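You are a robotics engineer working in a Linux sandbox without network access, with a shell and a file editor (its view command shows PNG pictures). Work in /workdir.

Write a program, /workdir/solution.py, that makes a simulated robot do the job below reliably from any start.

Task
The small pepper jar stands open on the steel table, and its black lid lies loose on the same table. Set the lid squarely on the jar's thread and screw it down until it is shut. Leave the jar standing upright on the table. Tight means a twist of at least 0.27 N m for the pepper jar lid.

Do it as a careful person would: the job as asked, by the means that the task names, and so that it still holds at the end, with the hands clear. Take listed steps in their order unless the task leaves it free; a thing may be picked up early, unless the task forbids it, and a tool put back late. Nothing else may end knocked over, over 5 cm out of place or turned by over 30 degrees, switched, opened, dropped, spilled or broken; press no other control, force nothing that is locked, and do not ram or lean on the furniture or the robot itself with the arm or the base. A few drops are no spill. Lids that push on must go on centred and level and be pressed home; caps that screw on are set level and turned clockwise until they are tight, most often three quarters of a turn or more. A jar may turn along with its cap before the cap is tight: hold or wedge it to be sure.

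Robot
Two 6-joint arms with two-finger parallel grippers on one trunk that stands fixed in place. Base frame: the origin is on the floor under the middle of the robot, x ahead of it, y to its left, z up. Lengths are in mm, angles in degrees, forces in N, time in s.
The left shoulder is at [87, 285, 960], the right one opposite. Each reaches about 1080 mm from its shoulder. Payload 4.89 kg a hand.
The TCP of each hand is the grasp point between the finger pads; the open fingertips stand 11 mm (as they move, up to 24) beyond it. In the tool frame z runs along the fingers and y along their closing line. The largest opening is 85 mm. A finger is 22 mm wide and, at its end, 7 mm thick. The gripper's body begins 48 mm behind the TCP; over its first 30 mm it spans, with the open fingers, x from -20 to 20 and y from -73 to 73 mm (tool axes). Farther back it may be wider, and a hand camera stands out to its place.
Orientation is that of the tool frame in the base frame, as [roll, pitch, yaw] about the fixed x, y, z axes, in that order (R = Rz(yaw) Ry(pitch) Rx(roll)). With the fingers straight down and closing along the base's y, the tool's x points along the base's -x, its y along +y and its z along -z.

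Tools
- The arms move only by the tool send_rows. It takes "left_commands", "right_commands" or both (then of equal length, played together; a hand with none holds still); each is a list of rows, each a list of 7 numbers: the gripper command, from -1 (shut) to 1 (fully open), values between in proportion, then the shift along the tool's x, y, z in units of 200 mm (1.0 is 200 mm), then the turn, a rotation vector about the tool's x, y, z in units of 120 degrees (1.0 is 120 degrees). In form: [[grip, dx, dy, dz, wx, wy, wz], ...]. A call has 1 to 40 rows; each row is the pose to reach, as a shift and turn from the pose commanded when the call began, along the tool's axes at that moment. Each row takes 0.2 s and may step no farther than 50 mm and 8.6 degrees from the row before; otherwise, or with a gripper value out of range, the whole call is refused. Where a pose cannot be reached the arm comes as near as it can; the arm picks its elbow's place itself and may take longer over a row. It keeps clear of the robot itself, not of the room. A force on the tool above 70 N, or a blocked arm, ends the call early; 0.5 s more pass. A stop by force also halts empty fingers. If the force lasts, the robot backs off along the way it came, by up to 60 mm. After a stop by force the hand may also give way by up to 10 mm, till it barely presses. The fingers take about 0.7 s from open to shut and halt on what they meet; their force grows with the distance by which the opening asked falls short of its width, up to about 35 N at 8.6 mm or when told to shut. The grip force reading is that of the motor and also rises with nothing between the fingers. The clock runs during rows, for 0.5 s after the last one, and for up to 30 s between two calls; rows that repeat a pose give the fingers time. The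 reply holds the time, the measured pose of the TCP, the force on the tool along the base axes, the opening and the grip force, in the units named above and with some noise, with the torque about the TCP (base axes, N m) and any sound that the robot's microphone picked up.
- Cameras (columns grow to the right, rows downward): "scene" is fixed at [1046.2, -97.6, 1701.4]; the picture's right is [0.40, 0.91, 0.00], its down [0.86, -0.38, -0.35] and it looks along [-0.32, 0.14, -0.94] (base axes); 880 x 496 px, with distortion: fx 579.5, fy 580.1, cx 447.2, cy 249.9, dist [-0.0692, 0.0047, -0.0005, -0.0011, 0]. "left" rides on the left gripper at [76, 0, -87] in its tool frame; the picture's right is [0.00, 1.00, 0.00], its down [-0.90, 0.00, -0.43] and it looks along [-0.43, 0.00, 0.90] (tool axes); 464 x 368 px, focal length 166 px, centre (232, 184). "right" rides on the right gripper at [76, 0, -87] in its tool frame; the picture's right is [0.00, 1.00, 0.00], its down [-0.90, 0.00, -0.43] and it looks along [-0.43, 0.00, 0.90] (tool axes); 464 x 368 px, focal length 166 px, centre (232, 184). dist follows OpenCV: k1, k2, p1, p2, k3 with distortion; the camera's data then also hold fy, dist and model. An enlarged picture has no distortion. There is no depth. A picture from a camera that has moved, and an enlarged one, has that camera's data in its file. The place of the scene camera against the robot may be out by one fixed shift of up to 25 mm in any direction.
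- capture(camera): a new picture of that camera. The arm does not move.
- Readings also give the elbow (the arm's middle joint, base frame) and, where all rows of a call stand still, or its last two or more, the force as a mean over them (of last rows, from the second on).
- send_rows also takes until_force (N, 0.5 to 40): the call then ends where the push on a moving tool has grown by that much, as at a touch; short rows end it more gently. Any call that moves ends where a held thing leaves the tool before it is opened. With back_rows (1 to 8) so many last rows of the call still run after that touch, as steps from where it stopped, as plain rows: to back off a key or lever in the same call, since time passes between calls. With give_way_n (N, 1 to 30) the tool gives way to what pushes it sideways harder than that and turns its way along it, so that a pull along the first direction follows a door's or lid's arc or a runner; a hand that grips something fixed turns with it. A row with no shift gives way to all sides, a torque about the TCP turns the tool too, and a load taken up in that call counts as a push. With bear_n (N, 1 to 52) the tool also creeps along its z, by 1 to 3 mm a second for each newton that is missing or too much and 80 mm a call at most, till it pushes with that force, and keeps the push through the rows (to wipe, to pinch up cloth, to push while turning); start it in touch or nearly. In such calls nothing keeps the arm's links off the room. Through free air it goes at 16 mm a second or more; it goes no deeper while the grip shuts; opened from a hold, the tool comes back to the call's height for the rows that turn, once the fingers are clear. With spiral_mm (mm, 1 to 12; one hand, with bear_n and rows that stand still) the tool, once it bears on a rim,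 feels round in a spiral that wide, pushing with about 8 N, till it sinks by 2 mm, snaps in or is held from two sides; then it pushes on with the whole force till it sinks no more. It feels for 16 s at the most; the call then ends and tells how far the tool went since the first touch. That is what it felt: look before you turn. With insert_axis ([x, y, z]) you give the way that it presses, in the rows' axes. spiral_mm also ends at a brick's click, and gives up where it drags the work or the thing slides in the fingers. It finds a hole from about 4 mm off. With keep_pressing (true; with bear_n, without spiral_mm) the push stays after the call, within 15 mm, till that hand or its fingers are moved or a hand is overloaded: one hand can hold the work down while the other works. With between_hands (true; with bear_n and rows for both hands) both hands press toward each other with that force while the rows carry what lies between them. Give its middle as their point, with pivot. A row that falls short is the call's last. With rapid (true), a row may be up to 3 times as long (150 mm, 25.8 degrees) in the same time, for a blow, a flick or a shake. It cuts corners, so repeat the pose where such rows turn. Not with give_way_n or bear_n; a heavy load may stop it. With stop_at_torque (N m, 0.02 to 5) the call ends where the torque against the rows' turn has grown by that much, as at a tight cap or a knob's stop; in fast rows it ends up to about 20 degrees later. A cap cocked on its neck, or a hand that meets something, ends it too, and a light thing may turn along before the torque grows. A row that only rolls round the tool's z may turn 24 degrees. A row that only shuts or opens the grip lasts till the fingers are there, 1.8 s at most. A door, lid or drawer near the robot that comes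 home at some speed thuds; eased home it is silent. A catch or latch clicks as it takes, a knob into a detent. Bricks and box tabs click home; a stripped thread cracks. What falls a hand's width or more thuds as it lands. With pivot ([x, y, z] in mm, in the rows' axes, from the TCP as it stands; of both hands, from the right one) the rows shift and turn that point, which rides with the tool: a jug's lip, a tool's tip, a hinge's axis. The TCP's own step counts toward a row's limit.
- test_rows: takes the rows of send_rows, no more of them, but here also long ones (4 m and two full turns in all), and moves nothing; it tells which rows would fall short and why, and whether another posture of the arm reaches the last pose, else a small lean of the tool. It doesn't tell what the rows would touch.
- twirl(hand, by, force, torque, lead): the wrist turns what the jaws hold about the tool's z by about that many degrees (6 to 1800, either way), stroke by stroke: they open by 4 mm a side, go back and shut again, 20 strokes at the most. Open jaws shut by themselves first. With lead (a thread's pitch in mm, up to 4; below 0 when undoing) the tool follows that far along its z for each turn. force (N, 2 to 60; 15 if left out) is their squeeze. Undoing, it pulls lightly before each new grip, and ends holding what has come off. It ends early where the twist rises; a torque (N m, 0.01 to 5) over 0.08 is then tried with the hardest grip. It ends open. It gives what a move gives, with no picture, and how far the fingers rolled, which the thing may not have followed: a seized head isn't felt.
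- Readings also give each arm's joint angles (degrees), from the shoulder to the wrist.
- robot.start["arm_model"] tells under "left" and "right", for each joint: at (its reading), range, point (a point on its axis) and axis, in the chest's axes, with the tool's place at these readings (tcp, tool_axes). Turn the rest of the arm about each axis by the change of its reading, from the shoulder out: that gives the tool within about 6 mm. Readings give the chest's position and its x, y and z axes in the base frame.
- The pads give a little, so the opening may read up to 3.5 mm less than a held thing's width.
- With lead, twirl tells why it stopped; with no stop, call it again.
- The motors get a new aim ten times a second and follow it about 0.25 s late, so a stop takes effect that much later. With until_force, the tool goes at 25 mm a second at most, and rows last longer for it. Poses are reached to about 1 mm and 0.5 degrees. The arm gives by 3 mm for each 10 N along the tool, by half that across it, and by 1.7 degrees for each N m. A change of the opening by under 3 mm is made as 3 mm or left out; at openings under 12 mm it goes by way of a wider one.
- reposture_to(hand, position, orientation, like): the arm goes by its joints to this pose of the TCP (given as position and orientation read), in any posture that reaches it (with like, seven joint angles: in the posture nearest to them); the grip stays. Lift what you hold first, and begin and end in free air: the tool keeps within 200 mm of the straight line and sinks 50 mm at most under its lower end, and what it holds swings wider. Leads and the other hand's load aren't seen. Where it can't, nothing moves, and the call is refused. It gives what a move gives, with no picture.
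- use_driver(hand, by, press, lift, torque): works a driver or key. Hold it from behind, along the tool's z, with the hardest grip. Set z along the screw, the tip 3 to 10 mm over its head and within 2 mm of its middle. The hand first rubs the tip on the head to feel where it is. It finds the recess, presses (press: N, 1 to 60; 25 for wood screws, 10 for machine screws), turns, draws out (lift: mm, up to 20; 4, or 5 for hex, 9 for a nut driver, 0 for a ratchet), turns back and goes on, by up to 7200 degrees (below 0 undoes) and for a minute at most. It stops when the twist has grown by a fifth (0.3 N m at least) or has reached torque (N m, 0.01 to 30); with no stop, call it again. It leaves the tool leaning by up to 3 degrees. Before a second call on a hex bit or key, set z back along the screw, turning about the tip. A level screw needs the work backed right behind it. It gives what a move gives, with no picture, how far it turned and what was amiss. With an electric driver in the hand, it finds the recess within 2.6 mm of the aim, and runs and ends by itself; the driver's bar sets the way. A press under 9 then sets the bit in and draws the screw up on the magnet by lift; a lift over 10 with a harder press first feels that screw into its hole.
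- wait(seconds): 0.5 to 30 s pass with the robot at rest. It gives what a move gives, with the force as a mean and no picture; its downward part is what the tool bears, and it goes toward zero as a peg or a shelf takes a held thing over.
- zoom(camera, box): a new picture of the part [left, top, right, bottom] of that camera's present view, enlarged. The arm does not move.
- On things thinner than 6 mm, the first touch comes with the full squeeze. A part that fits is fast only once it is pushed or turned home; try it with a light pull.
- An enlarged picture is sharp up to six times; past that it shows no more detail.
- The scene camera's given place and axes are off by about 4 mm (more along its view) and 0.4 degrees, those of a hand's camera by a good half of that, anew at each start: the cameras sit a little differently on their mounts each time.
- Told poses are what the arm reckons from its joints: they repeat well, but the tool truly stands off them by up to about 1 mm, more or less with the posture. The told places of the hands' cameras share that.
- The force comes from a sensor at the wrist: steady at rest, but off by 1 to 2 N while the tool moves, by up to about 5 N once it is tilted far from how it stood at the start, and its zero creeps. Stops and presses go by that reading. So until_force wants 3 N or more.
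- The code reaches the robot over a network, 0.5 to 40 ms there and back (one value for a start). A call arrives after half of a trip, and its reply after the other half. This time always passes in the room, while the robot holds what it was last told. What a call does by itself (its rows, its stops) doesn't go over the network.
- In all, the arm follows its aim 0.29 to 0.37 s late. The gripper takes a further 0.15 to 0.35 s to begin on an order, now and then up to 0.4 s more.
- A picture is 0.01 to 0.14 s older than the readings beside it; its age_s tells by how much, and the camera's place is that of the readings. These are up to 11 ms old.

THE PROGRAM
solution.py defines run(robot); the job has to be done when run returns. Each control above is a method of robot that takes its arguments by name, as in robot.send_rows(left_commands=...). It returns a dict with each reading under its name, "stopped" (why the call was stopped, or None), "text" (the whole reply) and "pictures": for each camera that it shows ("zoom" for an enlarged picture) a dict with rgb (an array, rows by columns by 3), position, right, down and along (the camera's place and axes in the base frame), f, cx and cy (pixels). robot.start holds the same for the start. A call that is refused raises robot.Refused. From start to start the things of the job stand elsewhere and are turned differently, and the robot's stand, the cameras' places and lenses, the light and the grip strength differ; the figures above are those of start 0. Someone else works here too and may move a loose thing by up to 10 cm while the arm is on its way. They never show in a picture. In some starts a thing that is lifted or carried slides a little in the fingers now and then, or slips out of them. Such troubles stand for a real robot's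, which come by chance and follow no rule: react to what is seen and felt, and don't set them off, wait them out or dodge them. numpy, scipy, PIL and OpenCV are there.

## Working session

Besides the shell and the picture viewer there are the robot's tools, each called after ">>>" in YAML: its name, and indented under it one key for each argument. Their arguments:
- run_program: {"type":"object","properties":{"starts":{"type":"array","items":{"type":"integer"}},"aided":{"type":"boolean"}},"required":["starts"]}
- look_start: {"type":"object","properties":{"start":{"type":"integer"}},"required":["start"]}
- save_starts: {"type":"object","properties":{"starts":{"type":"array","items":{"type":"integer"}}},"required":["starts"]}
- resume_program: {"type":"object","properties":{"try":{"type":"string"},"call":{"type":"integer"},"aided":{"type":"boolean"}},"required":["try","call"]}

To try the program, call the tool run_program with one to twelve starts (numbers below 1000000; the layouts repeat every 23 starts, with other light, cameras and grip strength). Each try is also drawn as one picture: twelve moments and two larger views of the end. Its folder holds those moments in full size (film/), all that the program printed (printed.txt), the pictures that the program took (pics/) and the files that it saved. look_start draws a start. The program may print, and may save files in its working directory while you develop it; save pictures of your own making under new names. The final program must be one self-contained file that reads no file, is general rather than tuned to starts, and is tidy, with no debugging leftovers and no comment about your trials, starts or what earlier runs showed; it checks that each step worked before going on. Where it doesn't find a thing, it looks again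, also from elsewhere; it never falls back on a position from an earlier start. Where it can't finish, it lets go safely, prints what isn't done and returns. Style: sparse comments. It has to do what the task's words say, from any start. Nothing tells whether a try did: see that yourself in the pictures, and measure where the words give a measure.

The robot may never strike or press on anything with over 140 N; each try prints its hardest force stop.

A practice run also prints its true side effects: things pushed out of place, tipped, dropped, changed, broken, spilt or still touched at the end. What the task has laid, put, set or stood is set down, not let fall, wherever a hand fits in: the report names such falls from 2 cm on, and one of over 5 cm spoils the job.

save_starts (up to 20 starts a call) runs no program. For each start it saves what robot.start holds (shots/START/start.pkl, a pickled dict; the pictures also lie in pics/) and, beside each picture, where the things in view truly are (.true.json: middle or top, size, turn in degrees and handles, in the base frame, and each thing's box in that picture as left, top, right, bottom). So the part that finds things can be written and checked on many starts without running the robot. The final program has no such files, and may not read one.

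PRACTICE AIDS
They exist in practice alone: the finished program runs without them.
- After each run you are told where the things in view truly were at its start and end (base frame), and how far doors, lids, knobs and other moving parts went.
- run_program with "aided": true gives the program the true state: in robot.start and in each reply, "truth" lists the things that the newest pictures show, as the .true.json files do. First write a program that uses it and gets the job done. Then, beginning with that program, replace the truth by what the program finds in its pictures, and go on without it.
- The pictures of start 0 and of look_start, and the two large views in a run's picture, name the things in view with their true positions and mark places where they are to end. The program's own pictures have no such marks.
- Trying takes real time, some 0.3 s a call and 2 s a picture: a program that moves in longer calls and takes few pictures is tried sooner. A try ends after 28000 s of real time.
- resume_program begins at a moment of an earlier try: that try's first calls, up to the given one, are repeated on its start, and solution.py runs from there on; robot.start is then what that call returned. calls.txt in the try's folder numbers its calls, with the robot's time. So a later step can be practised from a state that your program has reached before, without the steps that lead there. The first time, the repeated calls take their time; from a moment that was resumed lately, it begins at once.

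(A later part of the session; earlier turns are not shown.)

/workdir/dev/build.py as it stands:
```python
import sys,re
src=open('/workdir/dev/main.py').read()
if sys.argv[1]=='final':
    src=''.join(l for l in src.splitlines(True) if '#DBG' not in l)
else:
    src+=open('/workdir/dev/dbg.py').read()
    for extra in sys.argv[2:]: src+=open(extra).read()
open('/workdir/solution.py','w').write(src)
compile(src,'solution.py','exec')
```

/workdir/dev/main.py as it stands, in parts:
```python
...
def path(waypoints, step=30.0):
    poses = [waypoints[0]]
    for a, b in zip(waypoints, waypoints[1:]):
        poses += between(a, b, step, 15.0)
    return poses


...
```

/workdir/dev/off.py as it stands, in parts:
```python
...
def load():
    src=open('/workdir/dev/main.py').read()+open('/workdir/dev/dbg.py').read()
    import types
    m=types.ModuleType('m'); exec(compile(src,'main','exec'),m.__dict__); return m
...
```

>>> run_program:
  starts: [610001,610002,610003,610004,610005,610006,610007,610008,610009,610010,610011,610012]
  aided: false

```text
start 610001: the program ran to its end; ended at 157 s after 90 calls; force stops 0; side effects: none; picture: runs/026_start610001/film.png
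truly, at the start (base frame, mm): pepper jar middle [920.0, 358.0, 777.0], turned 167.0 degrees; rice wine bottle middle [782.0, 452.0, 870.0], turned 0.0 degrees; rice wine bottle middle [796.0, 624.0, 890.0], turned 0.0 degrees; pepper jar lid middle [900.0, -120.0, 728.0], turned 0.0 degrees
truly, at the end (base frame, mm): pepper jar middle [740.0, 161.0, 777.0], turned 124.0 degrees; pepper jar lid middle [740.0, 161.0, 829.0], turned 90.0 degrees; rice wine bottle middle [782.0, 452.0, 870.0], turned 0.0 degrees

start 610002: the program ran to its end; ended at 168 s after 95 calls; force stops 0; side effects: none; picture: runs/026_start610002/film.png
truly, at the start (base frame, mm): pepper jar middle [995.0, 22.0, 777.0], turned 103.0 degrees; rice wine bottle middle [785.0, 346.0, 870.0], turned 0.0 degrees; rice wine bottle middle [799.0, 518.0, 890.0], turned 0.0 degrees
truly, at the end (base frame, mm): pepper jar middle [847.0, -18.0, 777.0], turned 95.0 degrees; pepper jar lid middle [847.0, -18.0, 829.0], turned 90.0 degrees; rice wine bottle middle [785.0, 346.0, 870.0], turned 0.0 degrees

start 610003: the program ran to its end; ended at 168 s after 99 calls; force stops 0; side effects: none; picture: runs/026_start610003/film.png
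truly, at the start (base frame, mm): pepper jar middle [830.0, 118.0, 777.0], turned -29.0 degrees; rice wine bottle middle [795.0, 396.0, 870.0], turned 0.0 degrees; rice wine bottle middle [809.0, 568.0, 890.0], turned 0.0 degrees; pepper jar lid middle [950.0, -70.0, 728.0], turned 0.0 degrees
truly, at the end (base frame, mm): pepper jar middle [788.0, 80.0, 777.0], turned -19.0 degrees; pepper jar lid middle [788.0, 80.0, 829.0], turned 96.0 degrees; rice wine bottle middle [795.0, 396.0, 870.0], turned 0.0 degrees

start 610004: the program ran to its end; ended at 175 s after 104 calls; force stops 0; side effects: none; picture: runs/026_start610004/film.png
truly, at the start (base frame, mm): pepper jar middle [991.0, 140.0, 777.0], turned -90.0 degrees; pepper jar lid middle [950.0, -20.0, 728.0], turned 0.0 degrees; rice wine bottle middle [946.0, 446.0, 870.0], turned 0.0 degrees
truly, at the end (base frame, mm): pepper jar middle [786.0, 81.0, 777.0], turned -79.0 degrees; pepper jar lid middle [786.0, 81.0, 829.0], turned 96.0 degrees; rice wine bottle middle [946.0, 446.0, 870.0], turned 0.0 degrees

start 610005: the program ran to its end; ended at 168 s after 96 calls; force stops 0; side effects: none; picture: runs/026_start610005/film.png
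truly, at the start (base frame, mm): pepper jar middle [905.0, -103.0, 777.0], turned -21.0 degrees
truly, at the end (base frame, mm): pepper jar middle [848.0, -18.0, 777.0], turned 5.0 degrees; pepper jar lid middle [848.0, -18.0, 829.0], turned 96.0 degrees; rice wine bottle middle [985.0, 346.0, 870.0], turned 0.0 degrees

start 610006: the program ran to its end; ended at 175 s after 99 calls; force stops 0; side effects: none; picture: runs/026_start610006/film.png
truly, at the start (base frame, mm): pepper jar middle [1030.0, 169.0, 777.0], turned 125.0 degrees; rice wine bottle middle [1020.0, 346.0, 870.0], turned 0.0 degrees; rice wine bottle middle [1034.0, 518.0, 890.0], turned 0.0 degrees
truly, at the end (base frame, mm): pepper jar middle [804.0, 39.0, 777.0], turned 101.0 degrees; pepper jar lid middle [804.0, 39.0, 829.0], turned 93.0 degrees; rice wine bottle middle [1020.0, 346.0, 870.0], turned 0.0 degrees

start 610007: the program ran to its end; ended at 162 s after 95 calls; force stops 0; side effects: none; picture: runs/026_start610007/film.png
truly, at the start (base frame, mm): pepper jar middle [1020.0, -10.0, 777.0], turned 94.0 degrees
truly, at the end (base frame, mm): pepper jar middle [810.0, 40.0, 777.0], turned 112.0 degrees; pepper jar lid middle [810.0, 40.0, 829.0], turned 99.0 degrees

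start 610008: the program ran to its end; ended at 163 s after 96 calls; force stops 0; side effects: none; picture: runs/026_start610008/film.png
truly, at the start (base frame, mm): pepper jar middle [773.0, 258.0, 777.0], turned 56.0 degrees; rice wine bottle middle [832.0, 520.0, 870.0], turned 0.0 degrees; rice wine bottle middle [846.0, 692.0, 890.0], turned 0.0 degrees
truly, at the end (base frame, mm): pepper jar middle [747.0, 119.0, 777.0], turned 64.0 degrees; pepper jar lid middle [747.0, 119.0, 829.0], turned 95.0 degrees; rice wine bottle middle [832.0, 520.0, 870.0], turned 0.0 degrees

start 610009: the program ran to its end; ended at 157 s after 95 calls; force stops 0; side effects: none; picture: runs/026_start610009/film.png
truly, at the start (base frame, mm): pepper jar middle [776.0, 133.0, 777.0], turned -113.0 degrees; rice wine bottle middle [847.0, 396.0, 870.0], turned 0.0 degrees; rice wine bottle middle [861.0, 568.0, 890.0], turned 0.0 degrees
truly, at the end (base frame, mm): pepper jar middle [789.0, 80.0, 777.0], turned -96.0 degrees; pepper jar lid middle [789.0, 80.0, 829.0], turned 99.0 degrees; rice wine bottle middle [847.0, 396.0, 870.0], turned 0.0 degrees

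start 610010: the program ran to its end; ended at 173 s after 98 calls; force stops 0; side effects: none; picture: runs/026_start610010/film.png
truly, at the start (base frame, mm): pepper jar middle [887.0, 137.0, 777.0], turned -126.0 degrees; rice wine bottle middle [832.0, 417.0, 870.0], turned 0.0 degrees; rice wine bottle middle [846.0, 589.0, 890.0], turned 0.0 degrees
truly, at the end (base frame, mm): pepper jar middle [790.0, 83.0, 777.0], turned -126.0 degrees; pepper jar lid middle [790.0, 83.0, 829.0], turned 96.0 degrees; rice wine bottle middle [832.0, 417.0, 870.0], turned 0.0 degrees

start 610011: the program ran to its end; ended at 534 s after 342 calls; force stops 0; side effects: none; picture: runs/026_start610011/film.png
truly, at the start (base frame, mm): pepper jar middle [819.0, -90.0, 777.0], turned 60.0 degrees
truly, at the end (base frame, mm): pepper jar middle [709.0, 142.0, 777.0], turned 4.0 degrees; pepper jar lid middle [709.0, 142.0, 829.0], turned -4.0 degrees; rice wine bottle middle [875.0, 396.0, 870.0], turned 0.0 degrees
Not done: shutting the pepper jar and leaving it upright; the jar's neck was not seen.

start 610012: the program ran to its end; ended at 173 s after 103 calls; force stops 0; side effects: none; picture: runs/026_start610012/film.png
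truly, at the start (base frame, mm): pepper jar middle [715.0, 88.0, 777.0], turned 128.0 degrees; rice wine bottle middle [820.0, 396.0, 870.0], turned 0.0 degrees; rice wine bottle middle [834.0, 568.0, 890.0], turned 0.0 degrees
truly, at the end (base frame, mm): pepper jar middle [718.0, 91.0, 777.0], turned 149.0 degrees; pepper jar lid middle [718.0, 91.0, 829.0], turned 95.0 degrees; rice wine bottle middle [820.0, 396.0, 870.0], turned 0.0 degrees
```

View /workdir/runs/026_start610011/film.png

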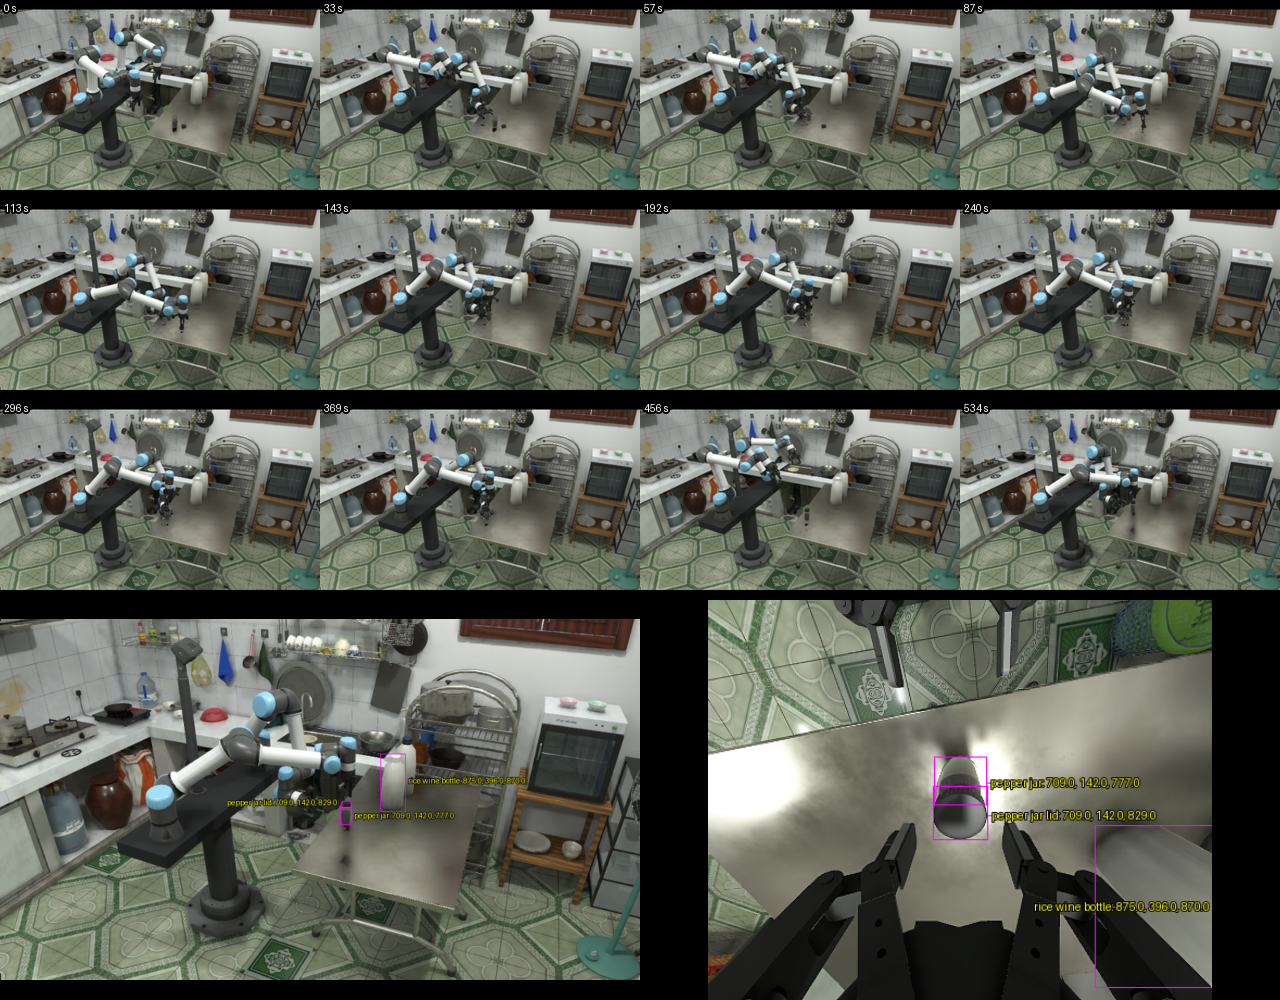

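```bash
cd /workdir/runs/026_start610011 && ls; cat printed.txt; cut -c1-170 calls.txt | head -360; ls pics | head -200 | tr '\n' ' '
```

```text
calls.txt
film
film.png
pics
printed.txt
solution.py
Not done: shutting the pepper jar and leaving it upright; the jar's neck was not seen.
1 2.4 s send_rows
2 5.5 s send_rows
3 5.5 s zoom
4 5.5 s zoom
5 5.5 s zoom
6 5.5 s zoom
7 7.9 s send_rows
8 10.0 s send_rows
9 10.0 s zoom
10 10.0 s zoom
11 10.0 s zoom
12 10.0 s zoom
13 19.3 s send_rows
14 21.6 s send_rows
15 26.6 s reposture_to
16 30.5 s send_rows
17 30.5 s zoom
18 33.2 s send_rows
19 33.2 s zoom
20 35.3 s send_rows
21 35.3 s zoom
22 37.6 s send_rows
23 37.6 s zoom
24 39.3 s send_rows
25 40.6 s send_rows
26 41.9 s send_rows
27 43.2 s send_rows
28 45.1 s send_rows
29 46.8 s send_rows
30 48.9 s send_rows
31 51.0 s send_rows
32 53.1 s send_rows
33 55.0 s send_rows
34 55.0 s zoom
35 56.8 s send_rows
36 59.4 s send_rows
37 61.3 s send_rows
38 65.0 s send_rows
39 67.1 s send_rows
40 69.0 s send_rows
41 69.0 s zoom
42 72.6 s send_rows
43 72.6 s zoom
44 73.1 s zoom
45 74.7 s send_rows
46 76.5 s send_rows
47 80.4 s send_rows
48 82.1 s send_rows
49 82.1 s zoom
50 84.7 s send_rows
51 84.7 s zoom
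52 86.7 s send_rows
53 89.0 s send_rows
54 91.7 s send_rows
55 93.4 s send_rows
56 95.1 s send_rows
57 97.8 s send_rows
58 99.5 s send_rows
59 101.6 s send_rows
60 102.9 s send_rows
61 104.6 s send_rows
62 104.6 s zoom
63 107.2 s send_rows
64 107.2 s zoom
65 109.3 s send_rows
66 111.6 s send_rows
67 113.5 s send_rows
68 115.4 s send_rows
69 117.5 s send_rows
70 119.8 s send_rows
71 121.5 s send_rows
72 123.4 s send_rows
73 125.1 s send_rows
74 125.1 s zoom
75 126.8 s send_rows
76 128.1 s send_rows
77 130.7 s send_rows
78 132.4 s send_rows
79 134.1 s send_rows
80 134.1 s zoom
81 136.2 s send_rows
82 139.3 s send_rows
83 140.8 s send_rows
84 142.9 s send_rows
85 144.2 s send_rows
86 145.5 s send_rows
87 146.8 s send_rows
88 148.1 s send_rows
89 150.0 s send_rows
90 152.7 s send_rows
91 155.4 s send_rows
92 158.1 s send_rows
93 160.7 s send_rows
94 163.2 s send_rows
95 165.6 s send_rows
96 166.7 s send_rows
97 167.8 s send_rows
98 168.9 s send_rows
99 170.0 s send_rows
100 171.1 s send_rows
101 172.2 s send_rows
102 173.2 s send_rows
103 174.3 s send_rows
104 175.4 s send_rows
105 176.5 s send_rows
106 177.6 s send_rows
107 178.7 s send_rows
108 179.7 s send_rows
109 180.7 s send_rows
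110 181.7 s send_rows
111 182.7 s send_rows
112 183.7 s send_rows
113 184.7 s send_rows
114 185.7 s send_rows
115 186.7 s send_rows
116 187.7 s send_rows
117 188.7 s send_rows
118 189.8 s send_rows
119 190.9 s send_rows
120 192.1 s send_rows
121 193.2 s send_rows
122 194.3 s send_rows
123 195.4 s send_rows
124 196.6 s send_rows
125 197.8 s send_rows
126 199.5 s send_rows
127 201.2 s send_rows
128 201.2 s zoom
129 203.2 s send_rows
130 206.3 s send_rows
131 209.2 s send_rows
132 210.7 s send_rows
133 212.6 s send_rows
134 214.5 s send_rows
135 215.5 s send_rows
136 216.5 s send_rows
137 217.6 s send_rows
138 218.6 s send_rows
139 219.6 s send_rows
140 220.5 s send_rows
141 221.5 s send_rows
142 222.6 s send_rows
143 223.6 s send_rows
144 224.6 s send_rows
145 225.6 s send_rows
146 226.6 s send_rows
147 227.6 s send_rows
148 228.6 s send_rows
149 229.6 s send_rows
150 230.7 s send_rows
151 231.8 s send_rows
152 232.9 s send_rows
153 234.1 s send_rows
154 235.3 s send_rows
155 236.3 s send_rows
156 237.4 s send_rows
157 238.5 s send_rows
158 239.6 s send_rows
159 240.6 s send_rows
160 241.6 s send_rows
161 242.6 s send_rows
162 243.5 s send_rows
163 244.5 s send_rows
164 245.4 s send_rows
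165 246.5 s send_rows
166 247.6 s send_rows
167 248.7 s send_rows
168 249.8 s send_rows
169 251.7 s send_rows
170 253.2 s send_rows
171 254.4 s send_rows
172 255.5 s send_rows
173 256.5 s send_rows
174 257.5 s send_rows
175 259.4 s send_rows
176 261.1 s send_rows
177 261.1 s zoom
178 263.2 s send_rows
179 265.1 s send_rows
180 266.6 s send_rows
181 268.5 s send_rows
182 269.8 s send_rows
183 272.2 s send_rows
184 273.2 s send_rows
185 274.2 s send_rows
186 275.3 s send_rows
187 276.7 s send_rows
188 278.6 s send_rows
189 280.8 s send_rows
190 280.8 s zoom
191 282.8 s send_rows
192 284.1 s send_rows
193 286.0 s send_rows
194 287.9 s send_rows
195 289.8 s send_rows
196 290.9 s send_rows
197 291.9 s send_rows
198 293.6 s send_rows
199 295.8 s send_rows
200 295.8 s zoom
201 297.9 s send_rows
202 299.2 s send_rows
203 301.1 s send_rows
204 303.0 s send_rows
205 304.9 s send_rows
206 305.9 s send_rows
207 307.1 s send_rows
208 308.8 s send_rows
209 310.9 s send_rows
210 310.9 s zoom
211 313.0 s send_rows
212 314.3 s send_rows
213 316.2 s send_rows
214 318.3 s send_rows
215 319.6 s send_rows
216 322.0 s send_rows
217 323.1 s send_rows
218 324.1 s send_rows
219 326.9 s send_rows
220 329.0 s send_rows
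221 329.0 s zoom
222 331.3 s send_rows
223 332.6 s send_rows
224 334.5 s send_rows
225 336.4 s send_rows
226 337.7 s send_rows
227 339.0 s send_rows
228 340.3 s send_rows
229 341.6 s send_rows
230 343.3 s send_rows
231 344.4 s send_rows
232 345.5 s send_rows
233 347.2 s send_rows
234 349.3 s send_rows
235 349.3 s zoom
236 351.5 s send_rows
237 352.8 s send_rows
238 354.7 s send_rows
239 356.6 s send_rows
240 358.5 s send_rows
241 359.5 s send_rows
242 361.4 s send_rows
243 363.5 s send_rows
244 363.5 s zoom
245 365.6 s send_rows
246 368.7 s send_rows
247 371.6 s send_rows
248 373.5 s send_rows
249 375.6 s send_rows
250 378.2 s send_rows
251 380.6 s send_rows
252 382.4 s send_rows
253 384.6 s send_rows
254 384.6 s zoom
255 386.7 s send_rows
256 388.4 s send_rows
257 390.5 s send_rows
258 392.6 s send_rows
259 394.9 s send_rows
260 396.6 s send_rows
261 398.7 s send_rows
262 400.8 s send_rows
263 400.8 s zoom
264 403.0 s send_rows
265 404.5 s send_rows
266 406.4 s send_rows
267 408.5 s send_rows
268 409.8 s send_rows
269 411.1 s send_rows
270 413.0 s send_rows
271 415.8 s send_rows
272 417.5 s send_rows
273 417.5 s zoom
274 419.2 s send_rows
275 423.9 s send_rows
276 426.0 s send_rows
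277 426.0 s zoom
278 427.7 s send_rows
279 427.7 s zoom
280 429.1 s send_rows
281 430.8 s send_rows
282 430.8 s zoom
283 432.6 s send_rows
284 432.6 s zoom
285 434.0 s send_rows
286 436.5 s send_rows
287 439.2 s send_rows
288 443.3 s send_rows
289 448.3 s reposture_to
290 449.6 s send_rows
291 453.7 s send_rows
292 453.7 s zoom
293 453.7 s zoom
294 453.7 s zoom
295 453.8 s zoom
296 456.1 s send_rows
297 458.2 s send_rows
298 458.2 s zoom
299 458.2 s zoom
300 458.2 s zoom
301 458.3 s zoom
302 463.3 s send_rows
303 465.6 s send_rows
304 470.6 s reposture_to
305 474.1 s send_rows
306 474.1 s zoom
307 476.8 s send_rows
308 476.8 s zoom
309 478.8 s send_rows
310 478.8 s zoom
311 481.1 s send_rows
312 481.1 s zoom
313 482.7 s send_rows
314 484.0 s send_rows
315 486.1 s send_rows
316 487.8 s send_rows
317 490.3 s send_rows
318 492.8 s send_rows
319 494.8 s send_rows
320 496.5 s send_rows
321 496.5 s zoom
322 498.1 s send_rows
323 500.4 s send_rows
324 502.1 s send_rows
325 506.4 s send_rows
326 508.6 s send_rows
327 510.4 s send_rows
328 510.4 s zoom
329 514.0 s send_rows
330 514.0 s zoom
331 516.2 s send_rows
332 516.2 s zoom
333 519.8 s send_rows
334 519.8 s zoom
335 522.6 s send_rows
336 522.6 s zoom
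337 526.2 s send_rows
338 526.2 s zoom
339 527.9 s send_rows
340 529.6 s send_rows
341 531.3 s send_rows
342 534.0 s send_rows
000_left.json 000_left.png 000_right.json 000_right.png 000_scene.json 000_scene.png 004_zoom.json 004_zoom.png 005_zoom.json 005_zoom.png 006_zoom.json 006_zoom.png 007_zoom.json 007_zoom.png 010_zoom.json 010_zoom.png 011_zoom.json 011_zoom.png 012_zoom.json 012_zoom.png 013_zoom.json 013_zoom.png 020_zoom.json 020_zoom.png 023_zoom.json 023_zoom.png 025_zoom.json 025_zoom.png 027_zoom.json 027_zoom.png 041_zoom.json 041_zoom.png 050_zoom.json 050_zoom.png 053_zoom.json 053_zoom.png 054_zoom.json 054_zoom.png 060_zoom.json 060_zoom.png 062_zoom.json 062_zoom.png 076_zoom.json 076_zoom.png 079_zoom.json 079_zoom.png 091_zoom.json 091_zoom.png 099_zoom.json 099_zoom.png 153_zoom.json 153_zoom.png 207_zoom.json 207_zoom.png 222_zoom.json 222_zoom.png 233_zoom.json 233_zoom.png 243_zoom.json 243_zoom.png 255_zoom.json 255_zoom.png 271_zoom.json 271_zoom.png 280_zoom.json 280_zoom.png 291_zoom.json 291_zoom.png 301_zoom.json 301_zoom.png 312_zoom.json 312_zoom.png 316_zoom.json 316_zoom.png 318_zoom.json 318_zoom.png 321_zoom.json 321_zoom.png 324_zoom.json 324_zoom.png 332_zoom.json 332_zoom.png 333_zoom.json 333_zoom.png 334_zoom.json 334_zoom.png 335_zoom.json 335_zoom.png 339_zoom.json 339_zoom.png 340_zoom.json 340_zoom.png 341_zoom.json 341_zoom.png 342_zoom.json 342_zoom.png 347_zoom.json 347_zoom.png 349_zoom.json 349_zoom.png 351_zoom.json 351_zoom.png 354_zoom.json 354_zoom.png 363_zoom.json 363_zoom.png 371_zoom.json 371_zoom.png 373_zoom.json 373_zoom.png 375_zoom.json 375_zoom.png 377_zoom.json 377_zoom.png 379_zoom.json 379_zoom.png 381_zoom.json 381_zoom.png 
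```

```bash
cd /workdir && cat dev/dbg.py && python3 dev/build.py dbg && cat dev/sum.sh && cat dev/odd.py
```

```text
def dbg(job, *a):
    def f(v):
        if isinstance(v, np.ndarray): return str(np.round(v, 2).tolist())
        if isinstance(v, (float, np.floating)): return f'{v:.2f}'
        return str(v)
    print(f"[{job.state['time']:.0f}s p{job.state.get('npic', 0)}]", *[f(v) for v in a], flush=True, file=open('log.txt', 'a'))


def truth(job, name):
    for t in job.state.get('truth', []):
        if t['name'] == name:
            return f"TRUE {t['centre']} tilt {t['tilt']} yaw {t['yaw']}"
    return ''


def keep(job, tag, view, **more):
    import pickle
    n = job.state['nkeep'] = job.state.get('nkeep', 0) + 1
    pickle.dump(dict(tag=tag, rgb=view.rgb, origin=view.origin, axes=view.axes, f=view.f, centre=view.centre,
                     state={k: v for k, v in job.state.items() if k not in ('pictures', 'text', 'arm_model')}, **more), open(f'k{n:03d}_{tag}.pkl', 'wb'))
#!/bin/bash
# one-line-ish summary per run folder
for d in $(ls -dv /workdir/runs/$1*); do
  echo "== $(basename $d) $(tail -1 $d/calls.txt | cut -d' ' -f1-3) $(cat $d/printed.txt | tail -2 | cut -c1-200) | plans $(grep -c '\] plan ' $d/log.txt) pinch $(grep -c '\] pinch' $d/log.txt) | $(grep '\] touch' $d/log.txt | cut -d' ' -f4-6 | tr '\n' ' ') | $(grep '\] screw' $d/log.txt | tail -1 | cut -d' ' -f4-5) | $(grep 'on jar' $d/log.txt | tail -1 | sed 's/.* lid \[/[/; s/TRUE.*//') | $(grep 'in hand' $d/log.txt | cut -d' ' -f5-8 | tr '\n' ' ')"
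  grep "SLIP\|STOP\|search\|SPIRAL" $d/log.txt | cut -c1-${2:-170}
done
# prints only what is unusual in a batch
import sys,re; sys.path.insert(0,'/workdir/dev')
from off import *
for d in sorted(glob.glob('/workdir/runs/'+sys.argv[1]+'*'),key=lambda d:int(d.split('start')[1])):
    st=int(d.split('start')[1]); lay=layout(st); t=open(d+'/log.txt').read(); o=[]
    A=lambda p:[np.array(eval(x)) for x in re.findall(p+r' (\[.*?\])',t)]
    j,l=A('survey jar'),A('survey lid')
    if np.linalg.norm(j[0][:2]-lay[('pepper jar',113.0)])>18: o.append(f'JAR@{j[0]}')
    if np.abs((l[0][:2]-[0,30]+25)%50-25).max()>15: o.append(f'LID@{l[0]}')
    if len(j)>1: o.append(f'surveys {len(j)}')
    if t.count('] plan ')>1: o.append(f"plans {t.count('] plan ')}")
    if t.count('] pinch')>2: o.append(f"pinches {t.count('] pinch')}")
    for f in A('in hand'):
        if abs(f[2]-23.5)>2 or abs(f[0])>2: o.append(f'slid {f}')
    for f in A('down'):
        if abs(f[2]-776)>2: o.append(f'down {f[2]}')
    if t.count('] touch')>1: o.append(f"touch {[a[2] for a in A('touch')]}")
    tw=float(re.findall(r'screw \S+ (\S+)',t)[-1]) if 'screw' in t else 0
    if tw<.43: o.append(f'twist {tw}')
    o+=[x[:110] for x in t.splitlines() if re.search('SLIP|STOP|search|SPIRAL',x)]
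    if o: print(st,*o)
```

>>> run_program:
  starts: [610011]
  aided: true

```text
start 610011: the program ran to its end; ended at 173 s after 101 calls; force stops 0; side effects: none; picture: runs/027_start610011/film.png
truly, at the start (base frame, mm): pepper jar middle [819.0, -90.0, 777.0], turned 60.0 degrees
truly, at the end (base frame, mm): pepper jar middle [730.0, -18.0, 777.0], turned 83.0 degrees; pepper jar lid middle [730.0, -18.0, 829.0], turned 99.0 degrees
```

```bash
cd /workdir && cat runs/027_start610011/log.txt | cut -c1-260; python3 - <<'E'
from PIL import Image, ImageDraw
import glob,os
fs=sorted(glob.glob('/workdir/runs/026_start610011/pics/*_zoom.png'))
fs=[f for f in fs if 41<=int(os.path.basename(f)[:3])<=324]
print(len(fs))
W,H=320,254
im=Image.new('RGB',(W*5,H*5))
for i,f in enumerate(fs[:25]):
    a=Image.open(f).convert('RGB').resize((W,H)); ImageDraw.Draw(a).text((4,4),os.path.basename(f),fill=(255,255,0))
    im.paste(a,((i%5)*W,(i//5)*H))
im.save('/workdir/dev/m610011.png')
E
```

```text
[10s p8] survey jar [820.0, -90.0, 720.0] 0.51 TRUE [819.0, -90.0, 777.0] tilt 0 yaw 60.0
[10s p8] survey lid [905.0, -75.0, 720.0] 0.82 next 0.51 
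[10s p8] edges [(-628, 0.93), (335, 0.59)]
[10s p8] bottle [870.0, 390.0, 720.0] 0.58
[10s p8] bottle [885.0, 565.0, 720.0] 0.45
[10s p8] no bottle [1315.0, -175.0, 720.0] 0.28
[10s p8] plan left [([820.0, -90.0], -34), ([775.0, -55.0], -24), ([730.0, -20.0], -13)]
[30s p9] see jar [823.73, -90.38, 719.46] 0.94 1.00 TRUE [819.0, -90.0, 777.0] tilt 0 yaw 60.0
[33s p10] see jar [823.02, -90.31, 720.33] 0.95 1.00 TRUE [819.0, -90.0, 777.0] tilt 0 yaw 60.0
[35s p11] see jar [822.36, -90.04, 720.43] 0.96 1.00 TRUE [819.0, -90.0, 777.0] tilt 0 yaw 60.0
[37s p12] see jar [821.18, -89.38, 720.77] 0.96 1.00 TRUE [819.0, -90.0, 777.0] tilt 0 yaw 60.0
[42s p12] grip jar 51.7 22.8 [3.3, 1.4, -0.7] TRUE [820.0, -89.0, 777.0] tilt 0 yaw 61.0
[48s p12] carried [725.5, -18.9, 782.0] 51.7 TRUE [729.0, -20.0, 782.0] tilt 0 yaw 82.0
[50s p12] down [725.9, -19.1, 776.5] TRUE [730.0, -20.0, 777.0] tilt 0 yaw 82.0
[51s p13] see jar [732.16, -18.93, 720.46] 0.97 1.00 TRUE [730.0, -20.0, 777.0] tilt 0 yaw 82.0
[55s p13] grip jar 51.3 22.4 [3.3, 2.2, 1.2] TRUE [730.0, -18.0, 777.0] tilt 0 yaw 83.0
[64s p14] neck [729.59, -15.15, 719.61] 0.71 0.86 TRUE [730.0, -18.0, 777.0] tilt 0 yaw 83.0
[68s p15] neck [731.29, -21.81, 719.58] 0.67 0.82 TRUE [730.0, -18.0, 777.0] tilt 0 yaw 83.0
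[68s p15] axis [730.15, -18.55, 720.0] bias [3.45, 0.1, -0.41]
[68s p16] mouth 0.28 ring [2.44, 1.59, 0.48]
[70s p16] route right 1 21.83 [902.83, -75.89, 875.08]
[77s p17] see lid [900.47, -70.3, 718.56] 0.93 0.88 hollow 0.11 TRUE [900.0, -70.0, 728.0] tilt 0 yaw 0.0
[79s p18] see lid [899.41, -70.38, 719.46] 0.91 0.95 hollow 0.12 TRUE [900.0, -70.0, 728.0] tilt 0 yaw 0.0
[86s p18] pinch 22.21 10 [897.9, -71.5, 745.3] 43.6 23.3 TRUE [900.0, -70.0, 728.0] tilt 0 yaw 0.0
[92s p18] put lid [867.5, -81.0, 745.5] 43.6 TRUE [870.0, -80.0, 728.0] tilt 0 yaw 0.0
[99s p19] see lid [870.27, -80.29, 718.74] 0.89 0.93 hollow -0.01 TRUE [870.0, -80.0, 728.0] tilt 0 yaw 0.0
[102s p20] see lid [869.48, -80.81, 719.67] 0.79 0.83 hollow -0.31 TRUE [870.0, -80.0, 728.0] tilt 0 yaw 0.0
[108s p20] pinch 22.77 0 [869.7, -80.8, 743.8] 43.1 22.9 TRUE [870.0, -81.0, 728.0] tilt 0 yaw -1.0
[114s p20] route right 2 16.39 [730.15, -18.55, 870.5]
[119s p21] in hand [-0.54, -0.13, 23.92] 0.81 0.93 world [730.49, -19.29, 846.78] TRUE [730.0, -19.0, 855.0] tilt 0 yaw -1.0
[121s p21] above [0.2, 0.55, 117.88] TRUE [731.0, -18.0, 846.0] tilt 0 yaw -1.0 TRUE [730.0, -18.0, 777.0] tilt 0 yaw 83.0
[124s p21] touch [-0.1, 0.15, 104.28] TRUE [730.0, -18.0, 832.0] tilt 0 yaw -1.0
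[128s p22] mouth -0.92 ring [2.48, 1.7, 0.35]
[128s p22] on jar lid [-0.19, -0.05, 104.39] 0.48 0.76 0.89 TRUE [730.0, -18.0, 832.0] tilt 0 yaw -1.0
[146s p22] screw 70.00 0.03 [0.7, 1.1, 0.6] 846.80 -0.56 51.3 TRUE [731.0, -18.0, 832.0] tilt 0 yaw -71.0 TRUE [730.0, -18.0, 777.0] tilt 0 yaw 83.0
[149s p22] screw 140.20 0.04 [1.0, 0.5, 0.4] 846.30 -0.51 51.3 TRUE [730.0, -18.0, 831.0] tilt 0 yaw -141.0 TRUE [730.0, -18.0, 777.0] tilt 0 yaw 83.0
[152s p22] screw 210.00 0.03 [1.8, 0.2, 0.4] 845.40 -0.59 51.3 TRUE [730.0, -18.0, 830.0] tilt 0 yaw 149.0 TRUE [730.0, -18.0, 777.0] tilt 0 yaw 83.0
[154s p22] screw 230.20 0.03 [1.3, 0.1, 0.7] 845.20 -0.54 51.3 TRUE [730.0, -18.0, 830.0] tilt 0 yaw 129.0 TRUE [730.0, -18.0, 777.0] tilt 0 yaw 83.0
[157s p22] screw 249.70 0.20 [0.3, -0.5, 0.0] 845.00 -0.67 51.3 TRUE [730.0, -18.0, 830.0] tilt 0 yaw 109.0 TRUE [730.0, -18.0, 777.0] tilt 0 yaw 83.0
[158s p22] screw 253.60 0.29 [0.7, -0.6, 0.8] 844.90 -0.80 51.3 TRUE [730.0, -18.0, 830.0] tilt 0 yaw 106.0 TRUE [730.0, -18.0, 777.0] tilt 0 yaw 83.0
[160s p22] screw 257.30 0.37 [0.4, -0.3, 0.4] 844.90 -0.87 51.3 TRUE [730.0, -18.0, 829.0] tilt 0 yaw 102.0 TRUE [730.0, -18.0, 777.0] tilt 0 yaw 83.0
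[162s p22] screw 261.10 0.46 [0.1, -0.7, 0.6] 844.70 -0.89 51.3 TRUE [730.0, -18.0, 829.0] tilt 0 yaw 98.0 TRUE [730.0, -18.0, 777.0] tilt 0 yaw 83.0
[165s p23] mouth -0.92 ring [2.67, 1.69, 0.48]
[165s p23] on jar lid [0.02, 0.06, 101.38] 0.71 0.74 0.94 TRUE [730.0, -18.0, 829.0] tilt 0 yaw 99.0
[173s p24] see jar [735.09, -17.1, 720.18] 0.98 1.00 TRUE [730.0, -18.0, 777.0] tilt 0 yaw 83.0
25
```

View /workdir/dev/m610011.png

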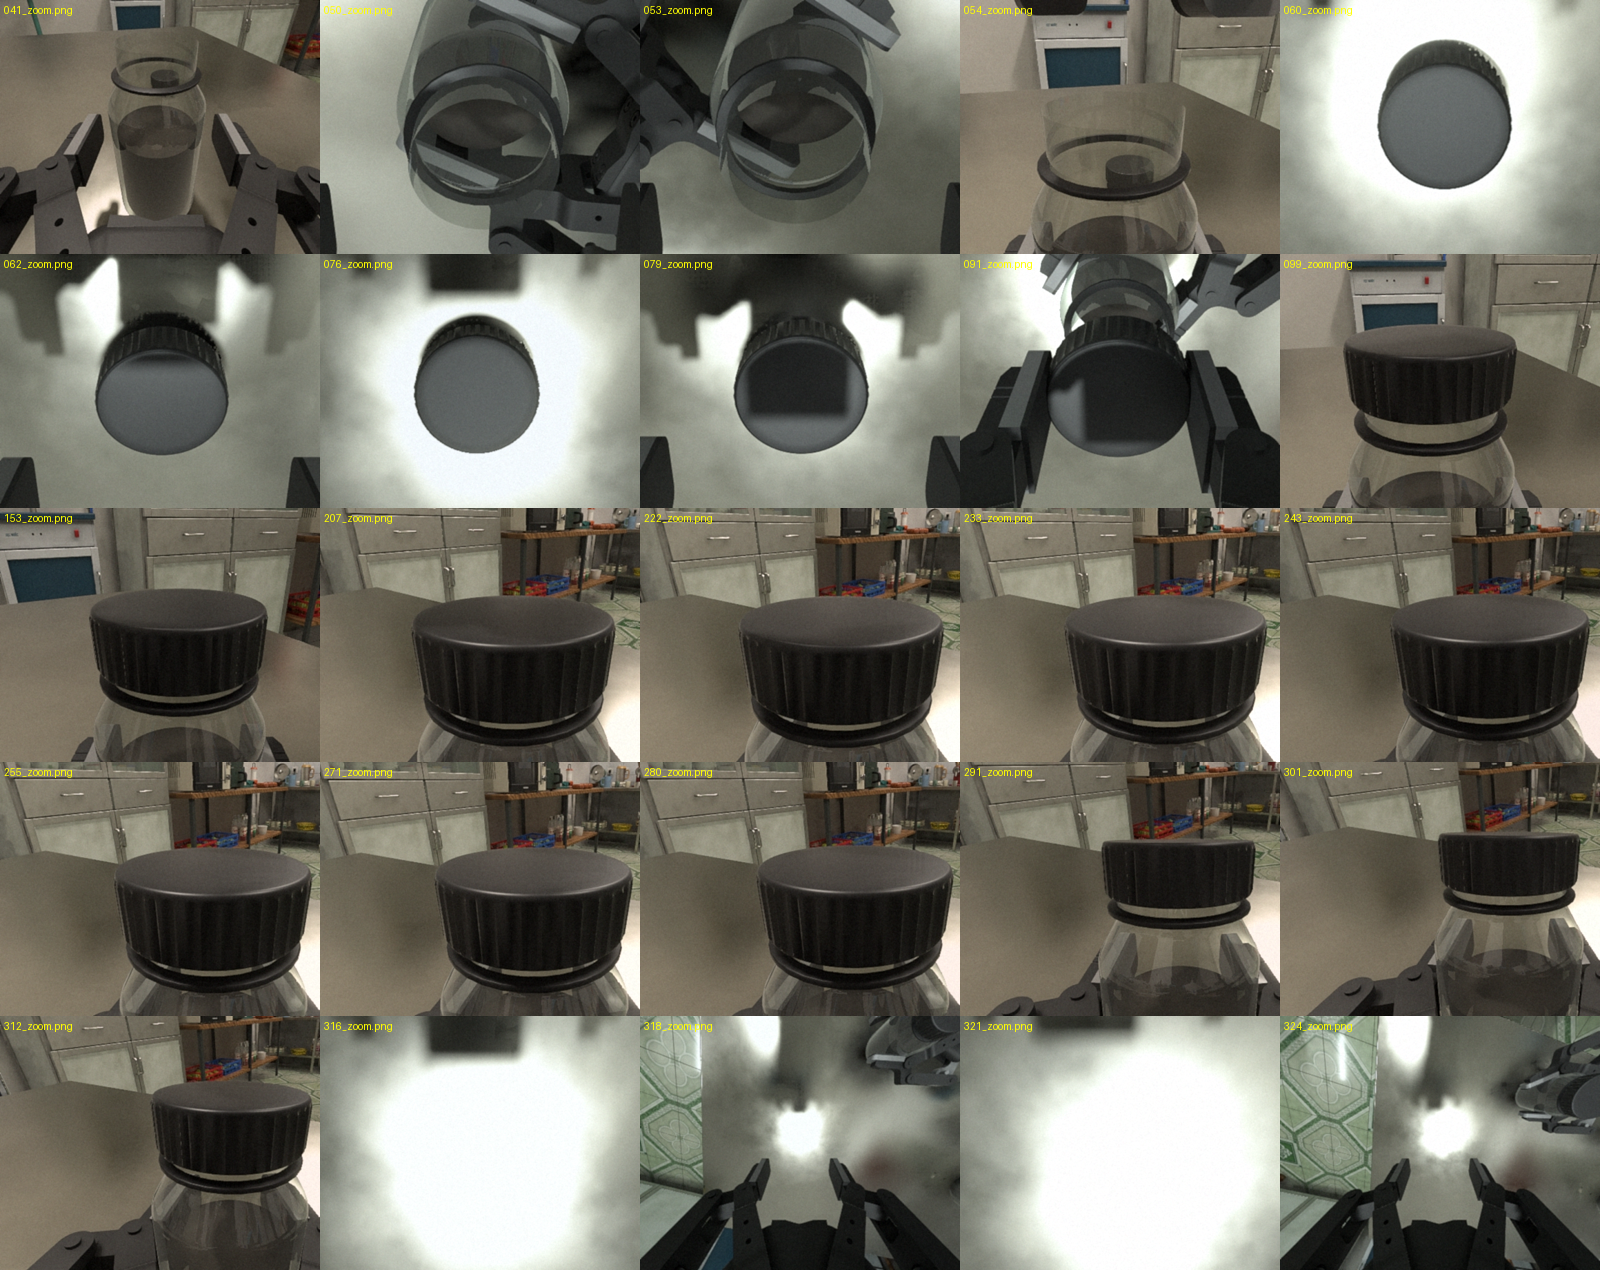

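```bash
cd /workdir && python3 - <<'E'
import json,numpy as np
for n in (41,54,99,153,207,222,233,243,255,271,280,291,301,312):
    d=json.load(open(f'runs/026_start610011/pics/{n:03d}_zoom.json'))
    a=d['along']; print(n,np.round(d['position'],1),np.round(a,3),'bearing',round(np.degrees(np.arctan2(a[1],a[0])),1))
E
cat > solution.py <<'E'
import numpy as np
def show(tag, r):
    print(tag, r['time'], 'stopped', r.get('stopped'))
    for s in ('left','right'):
        print('  ', s, *[r[f'{s}_{k}'] for k in ('position','orientation','ft_force','torque','finger_gap','grasp_force','joint angles')])
    print('  ', [(t['name'], t['centre'], t['yaw'], t['tilt']) for t in r.get('truth', []) if 'pepper' in t['name']])
def run(robot):
    print(robot.start['text'])
    show('start', robot.start)
E
```

```text
41 [ 6.462e+02 -1.000e-01  8.565e+02] [ 0.849 -0.202 -0.488] bearing -13.4
54 [647.8   1.7 856.7] [ 0.85  -0.202 -0.487] bearing -13.4
99 [648.    2.2 856.6] [ 0.849 -0.202 -0.488] bearing -13.4
153 [655.2  16.8 856.3] [ 0.759 -0.433 -0.486] bearing -29.7
207 [676.2  33.4 857. ] [ 0.538 -0.69  -0.485] bearing -52.1
222 [675.8  35.4 855.8] [ 0.516 -0.714 -0.472] bearing -54.1
233 [676.3  35.  856. ] [ 0.501 -0.725 -0.472] bearing -55.3
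243 [677.2  34.4 856. ] [ 0.488 -0.734 -0.472] bearing -56.4
255 [677.9  34.9 855.5] [ 0.475 -0.745 -0.468] bearing -57.5
271 [678.1  35.5 855.1] [ 0.464 -0.754 -0.465] bearing -58.4
280 [678.5  35.5 855.1] [ 0.458 -0.759 -0.463] bearing -58.9
291 [682.3  28.4 858.6] [ 0.45  -0.753 -0.48 ] bearing -59.1
301 [683.7  21.  860. ] [ 0.444 -0.746 -0.497] bearing -59.3
312 [683.7  21.  859.7] [ 0.444 -0.746 -0.496] bearing -59.3
```

>>> resume_program:
  try: "026_start610011"
  call: 100
  aided: true

```text
start 610011: the program ran to its end; ended at 171 s after 0 calls; force stops 0; side effects: pepper jar is still touched; pepper jar/cap is still touched; picture: runs/028_start610011/film.png
truly, at the start (base frame, mm): pepper jar middle [819.0, -90.0, 777.0], turned 60.0 degrees
truly, at the end (base frame, mm): pepper jar middle [730.0, -18.0, 777.0], turned 81.0 degrees; pepper jar lid middle [730.0, -18.0, 829.0], turned 79.0 degrees; rice wine bottle middle [875.0, 396.0, 870.0], turned 0.0 degrees
time: 171.1
left_position: [727.1, -17.5, 775.3]
left_orientation: [-178.3, -86.3, -18.0]
left_ft_force: [2.2, 1.4, 0.6]
left_torque: [0.04, 0.11, 0.08]
left_finger_gap: 50.8
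left_grasp_force: 23.3
left_joint angles: [26.8, 53.3, 0.0, 92.4, 51.9, -100.6, 0.6]
left_elbow: [361.0, 259.9, 1213.9]
right_position: [729.7, -18.4, 845.6]
right_orientation: [-179.7, 0.0, 86.3]
right_ft_force: [0.7, 0.2, 0.2]
right_torque: [0.04, 0.05, -0.4]
right_finger_gap: 43.6
right_grasp_force: 22.3
right_joint angles: [21.0, 47.4, 0.0, 66.6, 113.7, 89.9, 114.7]
right_elbow: [349.1, -301.0, 1247.9]
right joints allow a turn about the tool's z of: [60.0, -280.0]
chest position: [-0.1, -0.2, 959.8]
chest axes: [[1.0, 0.0, 0.0], [0.0, 1.0, 0.0001], [0.0, -0.0001, 1.0]]
stopped in row 3 (right hand): the torque grew by the amount asked; the commanded pose is now the measured one
start 171.1 stopped stopped in row 3 (right hand): the torque grew by the amount asked; the commanded pose is now the measured one
   left [727.1, -17.5, 775.3] [-178.3, -86.3, -18.0] [2.2, 1.4, 0.6] [0.04, 0.11, 0.08] 50.8 23.3 [26.8, 53.3, 0.0, 92.4, 51.9, -100.6, 0.6]
   right [729.7, -18.4, 845.6] [-179.7, 0.0, 86.3] [0.7, 0.2, 0.2] [0.04, 0.05, -0.4] 43.6 22.3 [21.0, 47.4, 0.0, 66.6, 113.7, 89.9, 114.7]
   [('pepper jar', [730.0, -18.0, 777.0], 81.0, 0), ('pepper jar lid', [730.0, -18.0, 829.0], 79.0, 0)]
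```

```bash
cd /workdir && cat > solution.py <<'E'
def run(robot):
    r = robot.start
    print(r['time'], 'stopped', r.get('stopped'))
    for s in ('left','right'):
        print('  ', s, *[r[f'{s}_{k}'] for k in ('position','orientation','ft_force','torque','finger_gap','grasp_force')], r[f'{s}_joint angles'][-1])
    print('  ', [(t['name'], t['centre'], t['yaw'], t['tilt']) for t in r.get('truth', []) if 'pepper' in t['name']])
E
```

```text
(no output)
```

>>> resume_program:
  try: "026_start610011"
  call: 89
  aided: true

```text
start 610011: the program ran to its end; ended at 150 s after 0 calls; force stops 0; side effects: pepper jar is still touched; pepper jar/cap is still touched; picture: runs/029_start610011/film.png
truly, at the start (base frame, mm): pepper jar middle [819.0, -90.0, 777.0], turned 60.0 degrees
truly, at the end (base frame, mm): pepper jar middle [730.0, -17.0, 777.0], turned 83.0 degrees; pepper jar lid middle [730.0, -17.0, 832.0], turned -1.0 degrees; rice wine bottle middle [875.0, 396.0, 870.0], turned 0.0 degrees
150.0 stopped None
   left [726.9, -16.3, 775.3] [-178.5, -86.3, -15.0] [2.9, 1.4, 0.9] [0.03, 0.15, -0.34] 51.3 22.3 0.9
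   right [730.1, -17.5, 848.6] [-179.9, -0.5, 6.0] [0.1, -0.1, 0.3] [0.05, 0.0, 0.0] 43.6 23.1 -164.8
   [('pepper jar', [730.0, -17.0, 777.0], 83.0, 0), ('pepper jar lid', [730.0, -17.0, 832.0], -1.0, 0)]
```

>>> resume_program:
  try: "026_start610011"
  call: 93
  aided: true

```text
start 610011: the program ran to its end; ended at 161 s after 0 calls; force stops 0; side effects: pepper jar is still touched; pepper jar/cap is still touched; picture: runs/030_start610011/film.png
truly, at the start (base frame, mm): pepper jar middle [819.0, -90.0, 777.0], turned 60.0 degrees
truly, at the end (base frame, mm): pepper jar middle [730.0, -17.0, 777.0], turned 83.0 degrees; pepper jar lid middle [730.0, -18.0, 830.0], turned 129.0 degrees; rice wine bottle middle [875.0, 396.0, 870.0], turned 0.0 degrees
160.7 stopped None
   left [727.1, -16.7, 775.4] [-171.5, -86.4, -22.1] [3.7, -1.0, 0.4] [0.16, 0.05, -0.33] 51.3 22.2 0.4
   right [729.9, -17.9, 846.2] [179.9, 0.1, 136.0] [-1.0, 2.4, 1.2] [-0.03, 0.19, 0.03] 43.6 23.1 65.1
   [('pepper jar', [730.0, -17.0, 777.0], 83.0, 0), ('pepper jar lid', [730.0, -18.0, 830.0], 129.0, 1)]
```

>>> resume_program:
  try: "026_start610011"
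  call: 94
  aided: true

```text
start 610011: the program ran to its end; ended at 163 s after 0 calls; force stops 0; side effects: pepper jar is still touched; pepper jar/cap is still touched; picture: runs/031_start610011/film.png
truly, at the start (base frame, mm): pepper jar middle [819.0, -90.0, 777.0], turned 60.0 degrees
truly, at the end (base frame, mm): pepper jar middle [730.0, -17.0, 777.0], turned 83.0 degrees; pepper jar lid middle [730.0, -17.0, 830.0], turned 109.0 degrees; rice wine bottle middle [875.0, 396.0, 870.0], turned 0.0 degrees
163.2 stopped None
   left [726.9, -16.5, 775.4] [-174.3, -86.3, -19.3] [3.1, 0.0, 0.2] [0.09, 0.09, -0.36] 51.3 22.2 0.6
   right [729.9, -17.5, 846.0] [-179.9, 0.0, 116.1] [-0.6, 1.5, 0.2] [0.06, 0.03, -0.01] 43.6 23.1 85.0
   [('pepper jar', [730.0, -17.0, 777.0], 83.0, 0), ('pepper jar lid', [730.0, -17.0, 830.0], 109.0, 0)]
```

>>> resume_program:
  try: "026_start610011"
  call: 95
  aided: true

```text
start 610011: the program ran to its end; ended at 166 s after 0 calls; force stops 0; side effects: pepper jar is still touched; pepper jar/cap is still touched; picture: runs/032_start610011/film.png
truly, at the start (base frame, mm): pepper jar middle [819.0, -90.0, 777.0], turned 60.0 degrees
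truly, at the end (base frame, mm): pepper jar middle [730.0, -17.0, 777.0], turned 83.0 degrees; pepper jar lid middle [730.0, -17.0, 830.0], turned 92.0 degrees; rice wine bottle middle [875.0, 396.0, 870.0], turned 0.0 degrees
165.6 stopped stopped in row 7 (right hand): the torque grew by the amount asked; the commanded pose is now the measured one
   left [727.2, -16.2, 775.4] [-173.8, -86.4, -19.7] [3.5, 0.7, 0.3] [0.06, 0.0, -0.1] 51.3 23.4 0.5
   right [729.8, -17.2, 845.8] [-179.9, -0.1, 99.0] [0.7, 0.8, 0.6] [0.06, 0.12, -0.21] 43.6 22.3 102.1
   [('pepper jar', [730.0, -17.0, 777.0], 83.0, 0), ('pepper jar lid', [730.0, -17.0, 830.0], 92.0, 0)]
```

>>> resume_program:
  try: "026_start610011"
  call: 96
  aided: true

```text
start 610011: the program ran to its end; ended at 167 s after 0 calls; force stops 0; side effects: pepper jar is still touched; pepper jar/cap is still touched; picture: runs/033_start610011/film.png
truly, at the start (base frame, mm): pepper jar middle [819.0, -90.0, 777.0], turned 60.0 degrees
truly, at the end (base frame, mm): pepper jar middle [730.0, -17.0, 777.0], turned 83.0 degrees; pepper jar lid middle [730.0, -18.0, 830.0], turned 88.0 degrees; rice wine bottle middle [875.0, 396.0, 870.0], turned 0.0 degrees
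166.7 stopped stopped in row 3 (right hand): the torque grew by the amount asked; the commanded pose is now the measured one
   left [727.0, -16.6, 775.4] [-175.5, -86.3, -18.3] [3.4, 2.2, 0.3] [0.0, 0.06, -0.1] 51.3 23.4 0.6
   right [729.7, -17.6, 845.8] [-179.8, -0.1, 95.5] [0.4, 0.4, 0.5] [0.03, 0.13, -0.36] 43.6 22.3 105.6
   [('pepper jar', [730.0, -17.0, 777.0], 83.0, 0), ('pepper jar lid', [730.0, -18.0, 830.0], 88.0, 0)]
```

>>> resume_program:
  try: "026_start610011"
  call: 97
  aided: true

```text
start 610011: the program ran to its end; ended at 168 s after 0 calls; force stops 0; side effects: pepper jar is still touched; pepper jar/cap is still touched; picture: runs/034_start610011/film.png
truly, at the start (base frame, mm): pepper jar middle [819.0, -90.0, 777.0], turned 60.0 degrees
truly, at the end (base frame, mm): pepper jar middle [730.0, -18.0, 777.0], turned 83.0 degrees; pepper jar lid middle [730.0, -18.0, 830.0], turned 86.0 degrees; rice wine bottle middle [875.0, 396.0, 870.0], turned 0.0 degrees
167.8 stopped stopped in row 3 (right hand): the torque grew by the amount asked; the commanded pose is now the measured one
   left [727.0, -16.8, 775.3] [-176.4, -86.3, -18.0] [3.6, 1.7, 1.2] [0.04, 0.2, 0.04] 51.3 23.4 0.6
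   right [729.6, -17.8, 845.7] [-179.8, -0.1, 93.2] [-0.1, -0.2, 0.4] [0.1, 0.08, -0.39] 43.6 22.3 107.9
   [('pepper jar', [730.0, -18.0, 777.0], 83.0, 0), ('pepper jar lid', [730.0, -18.0, 830.0], 86.0, 0)]
```

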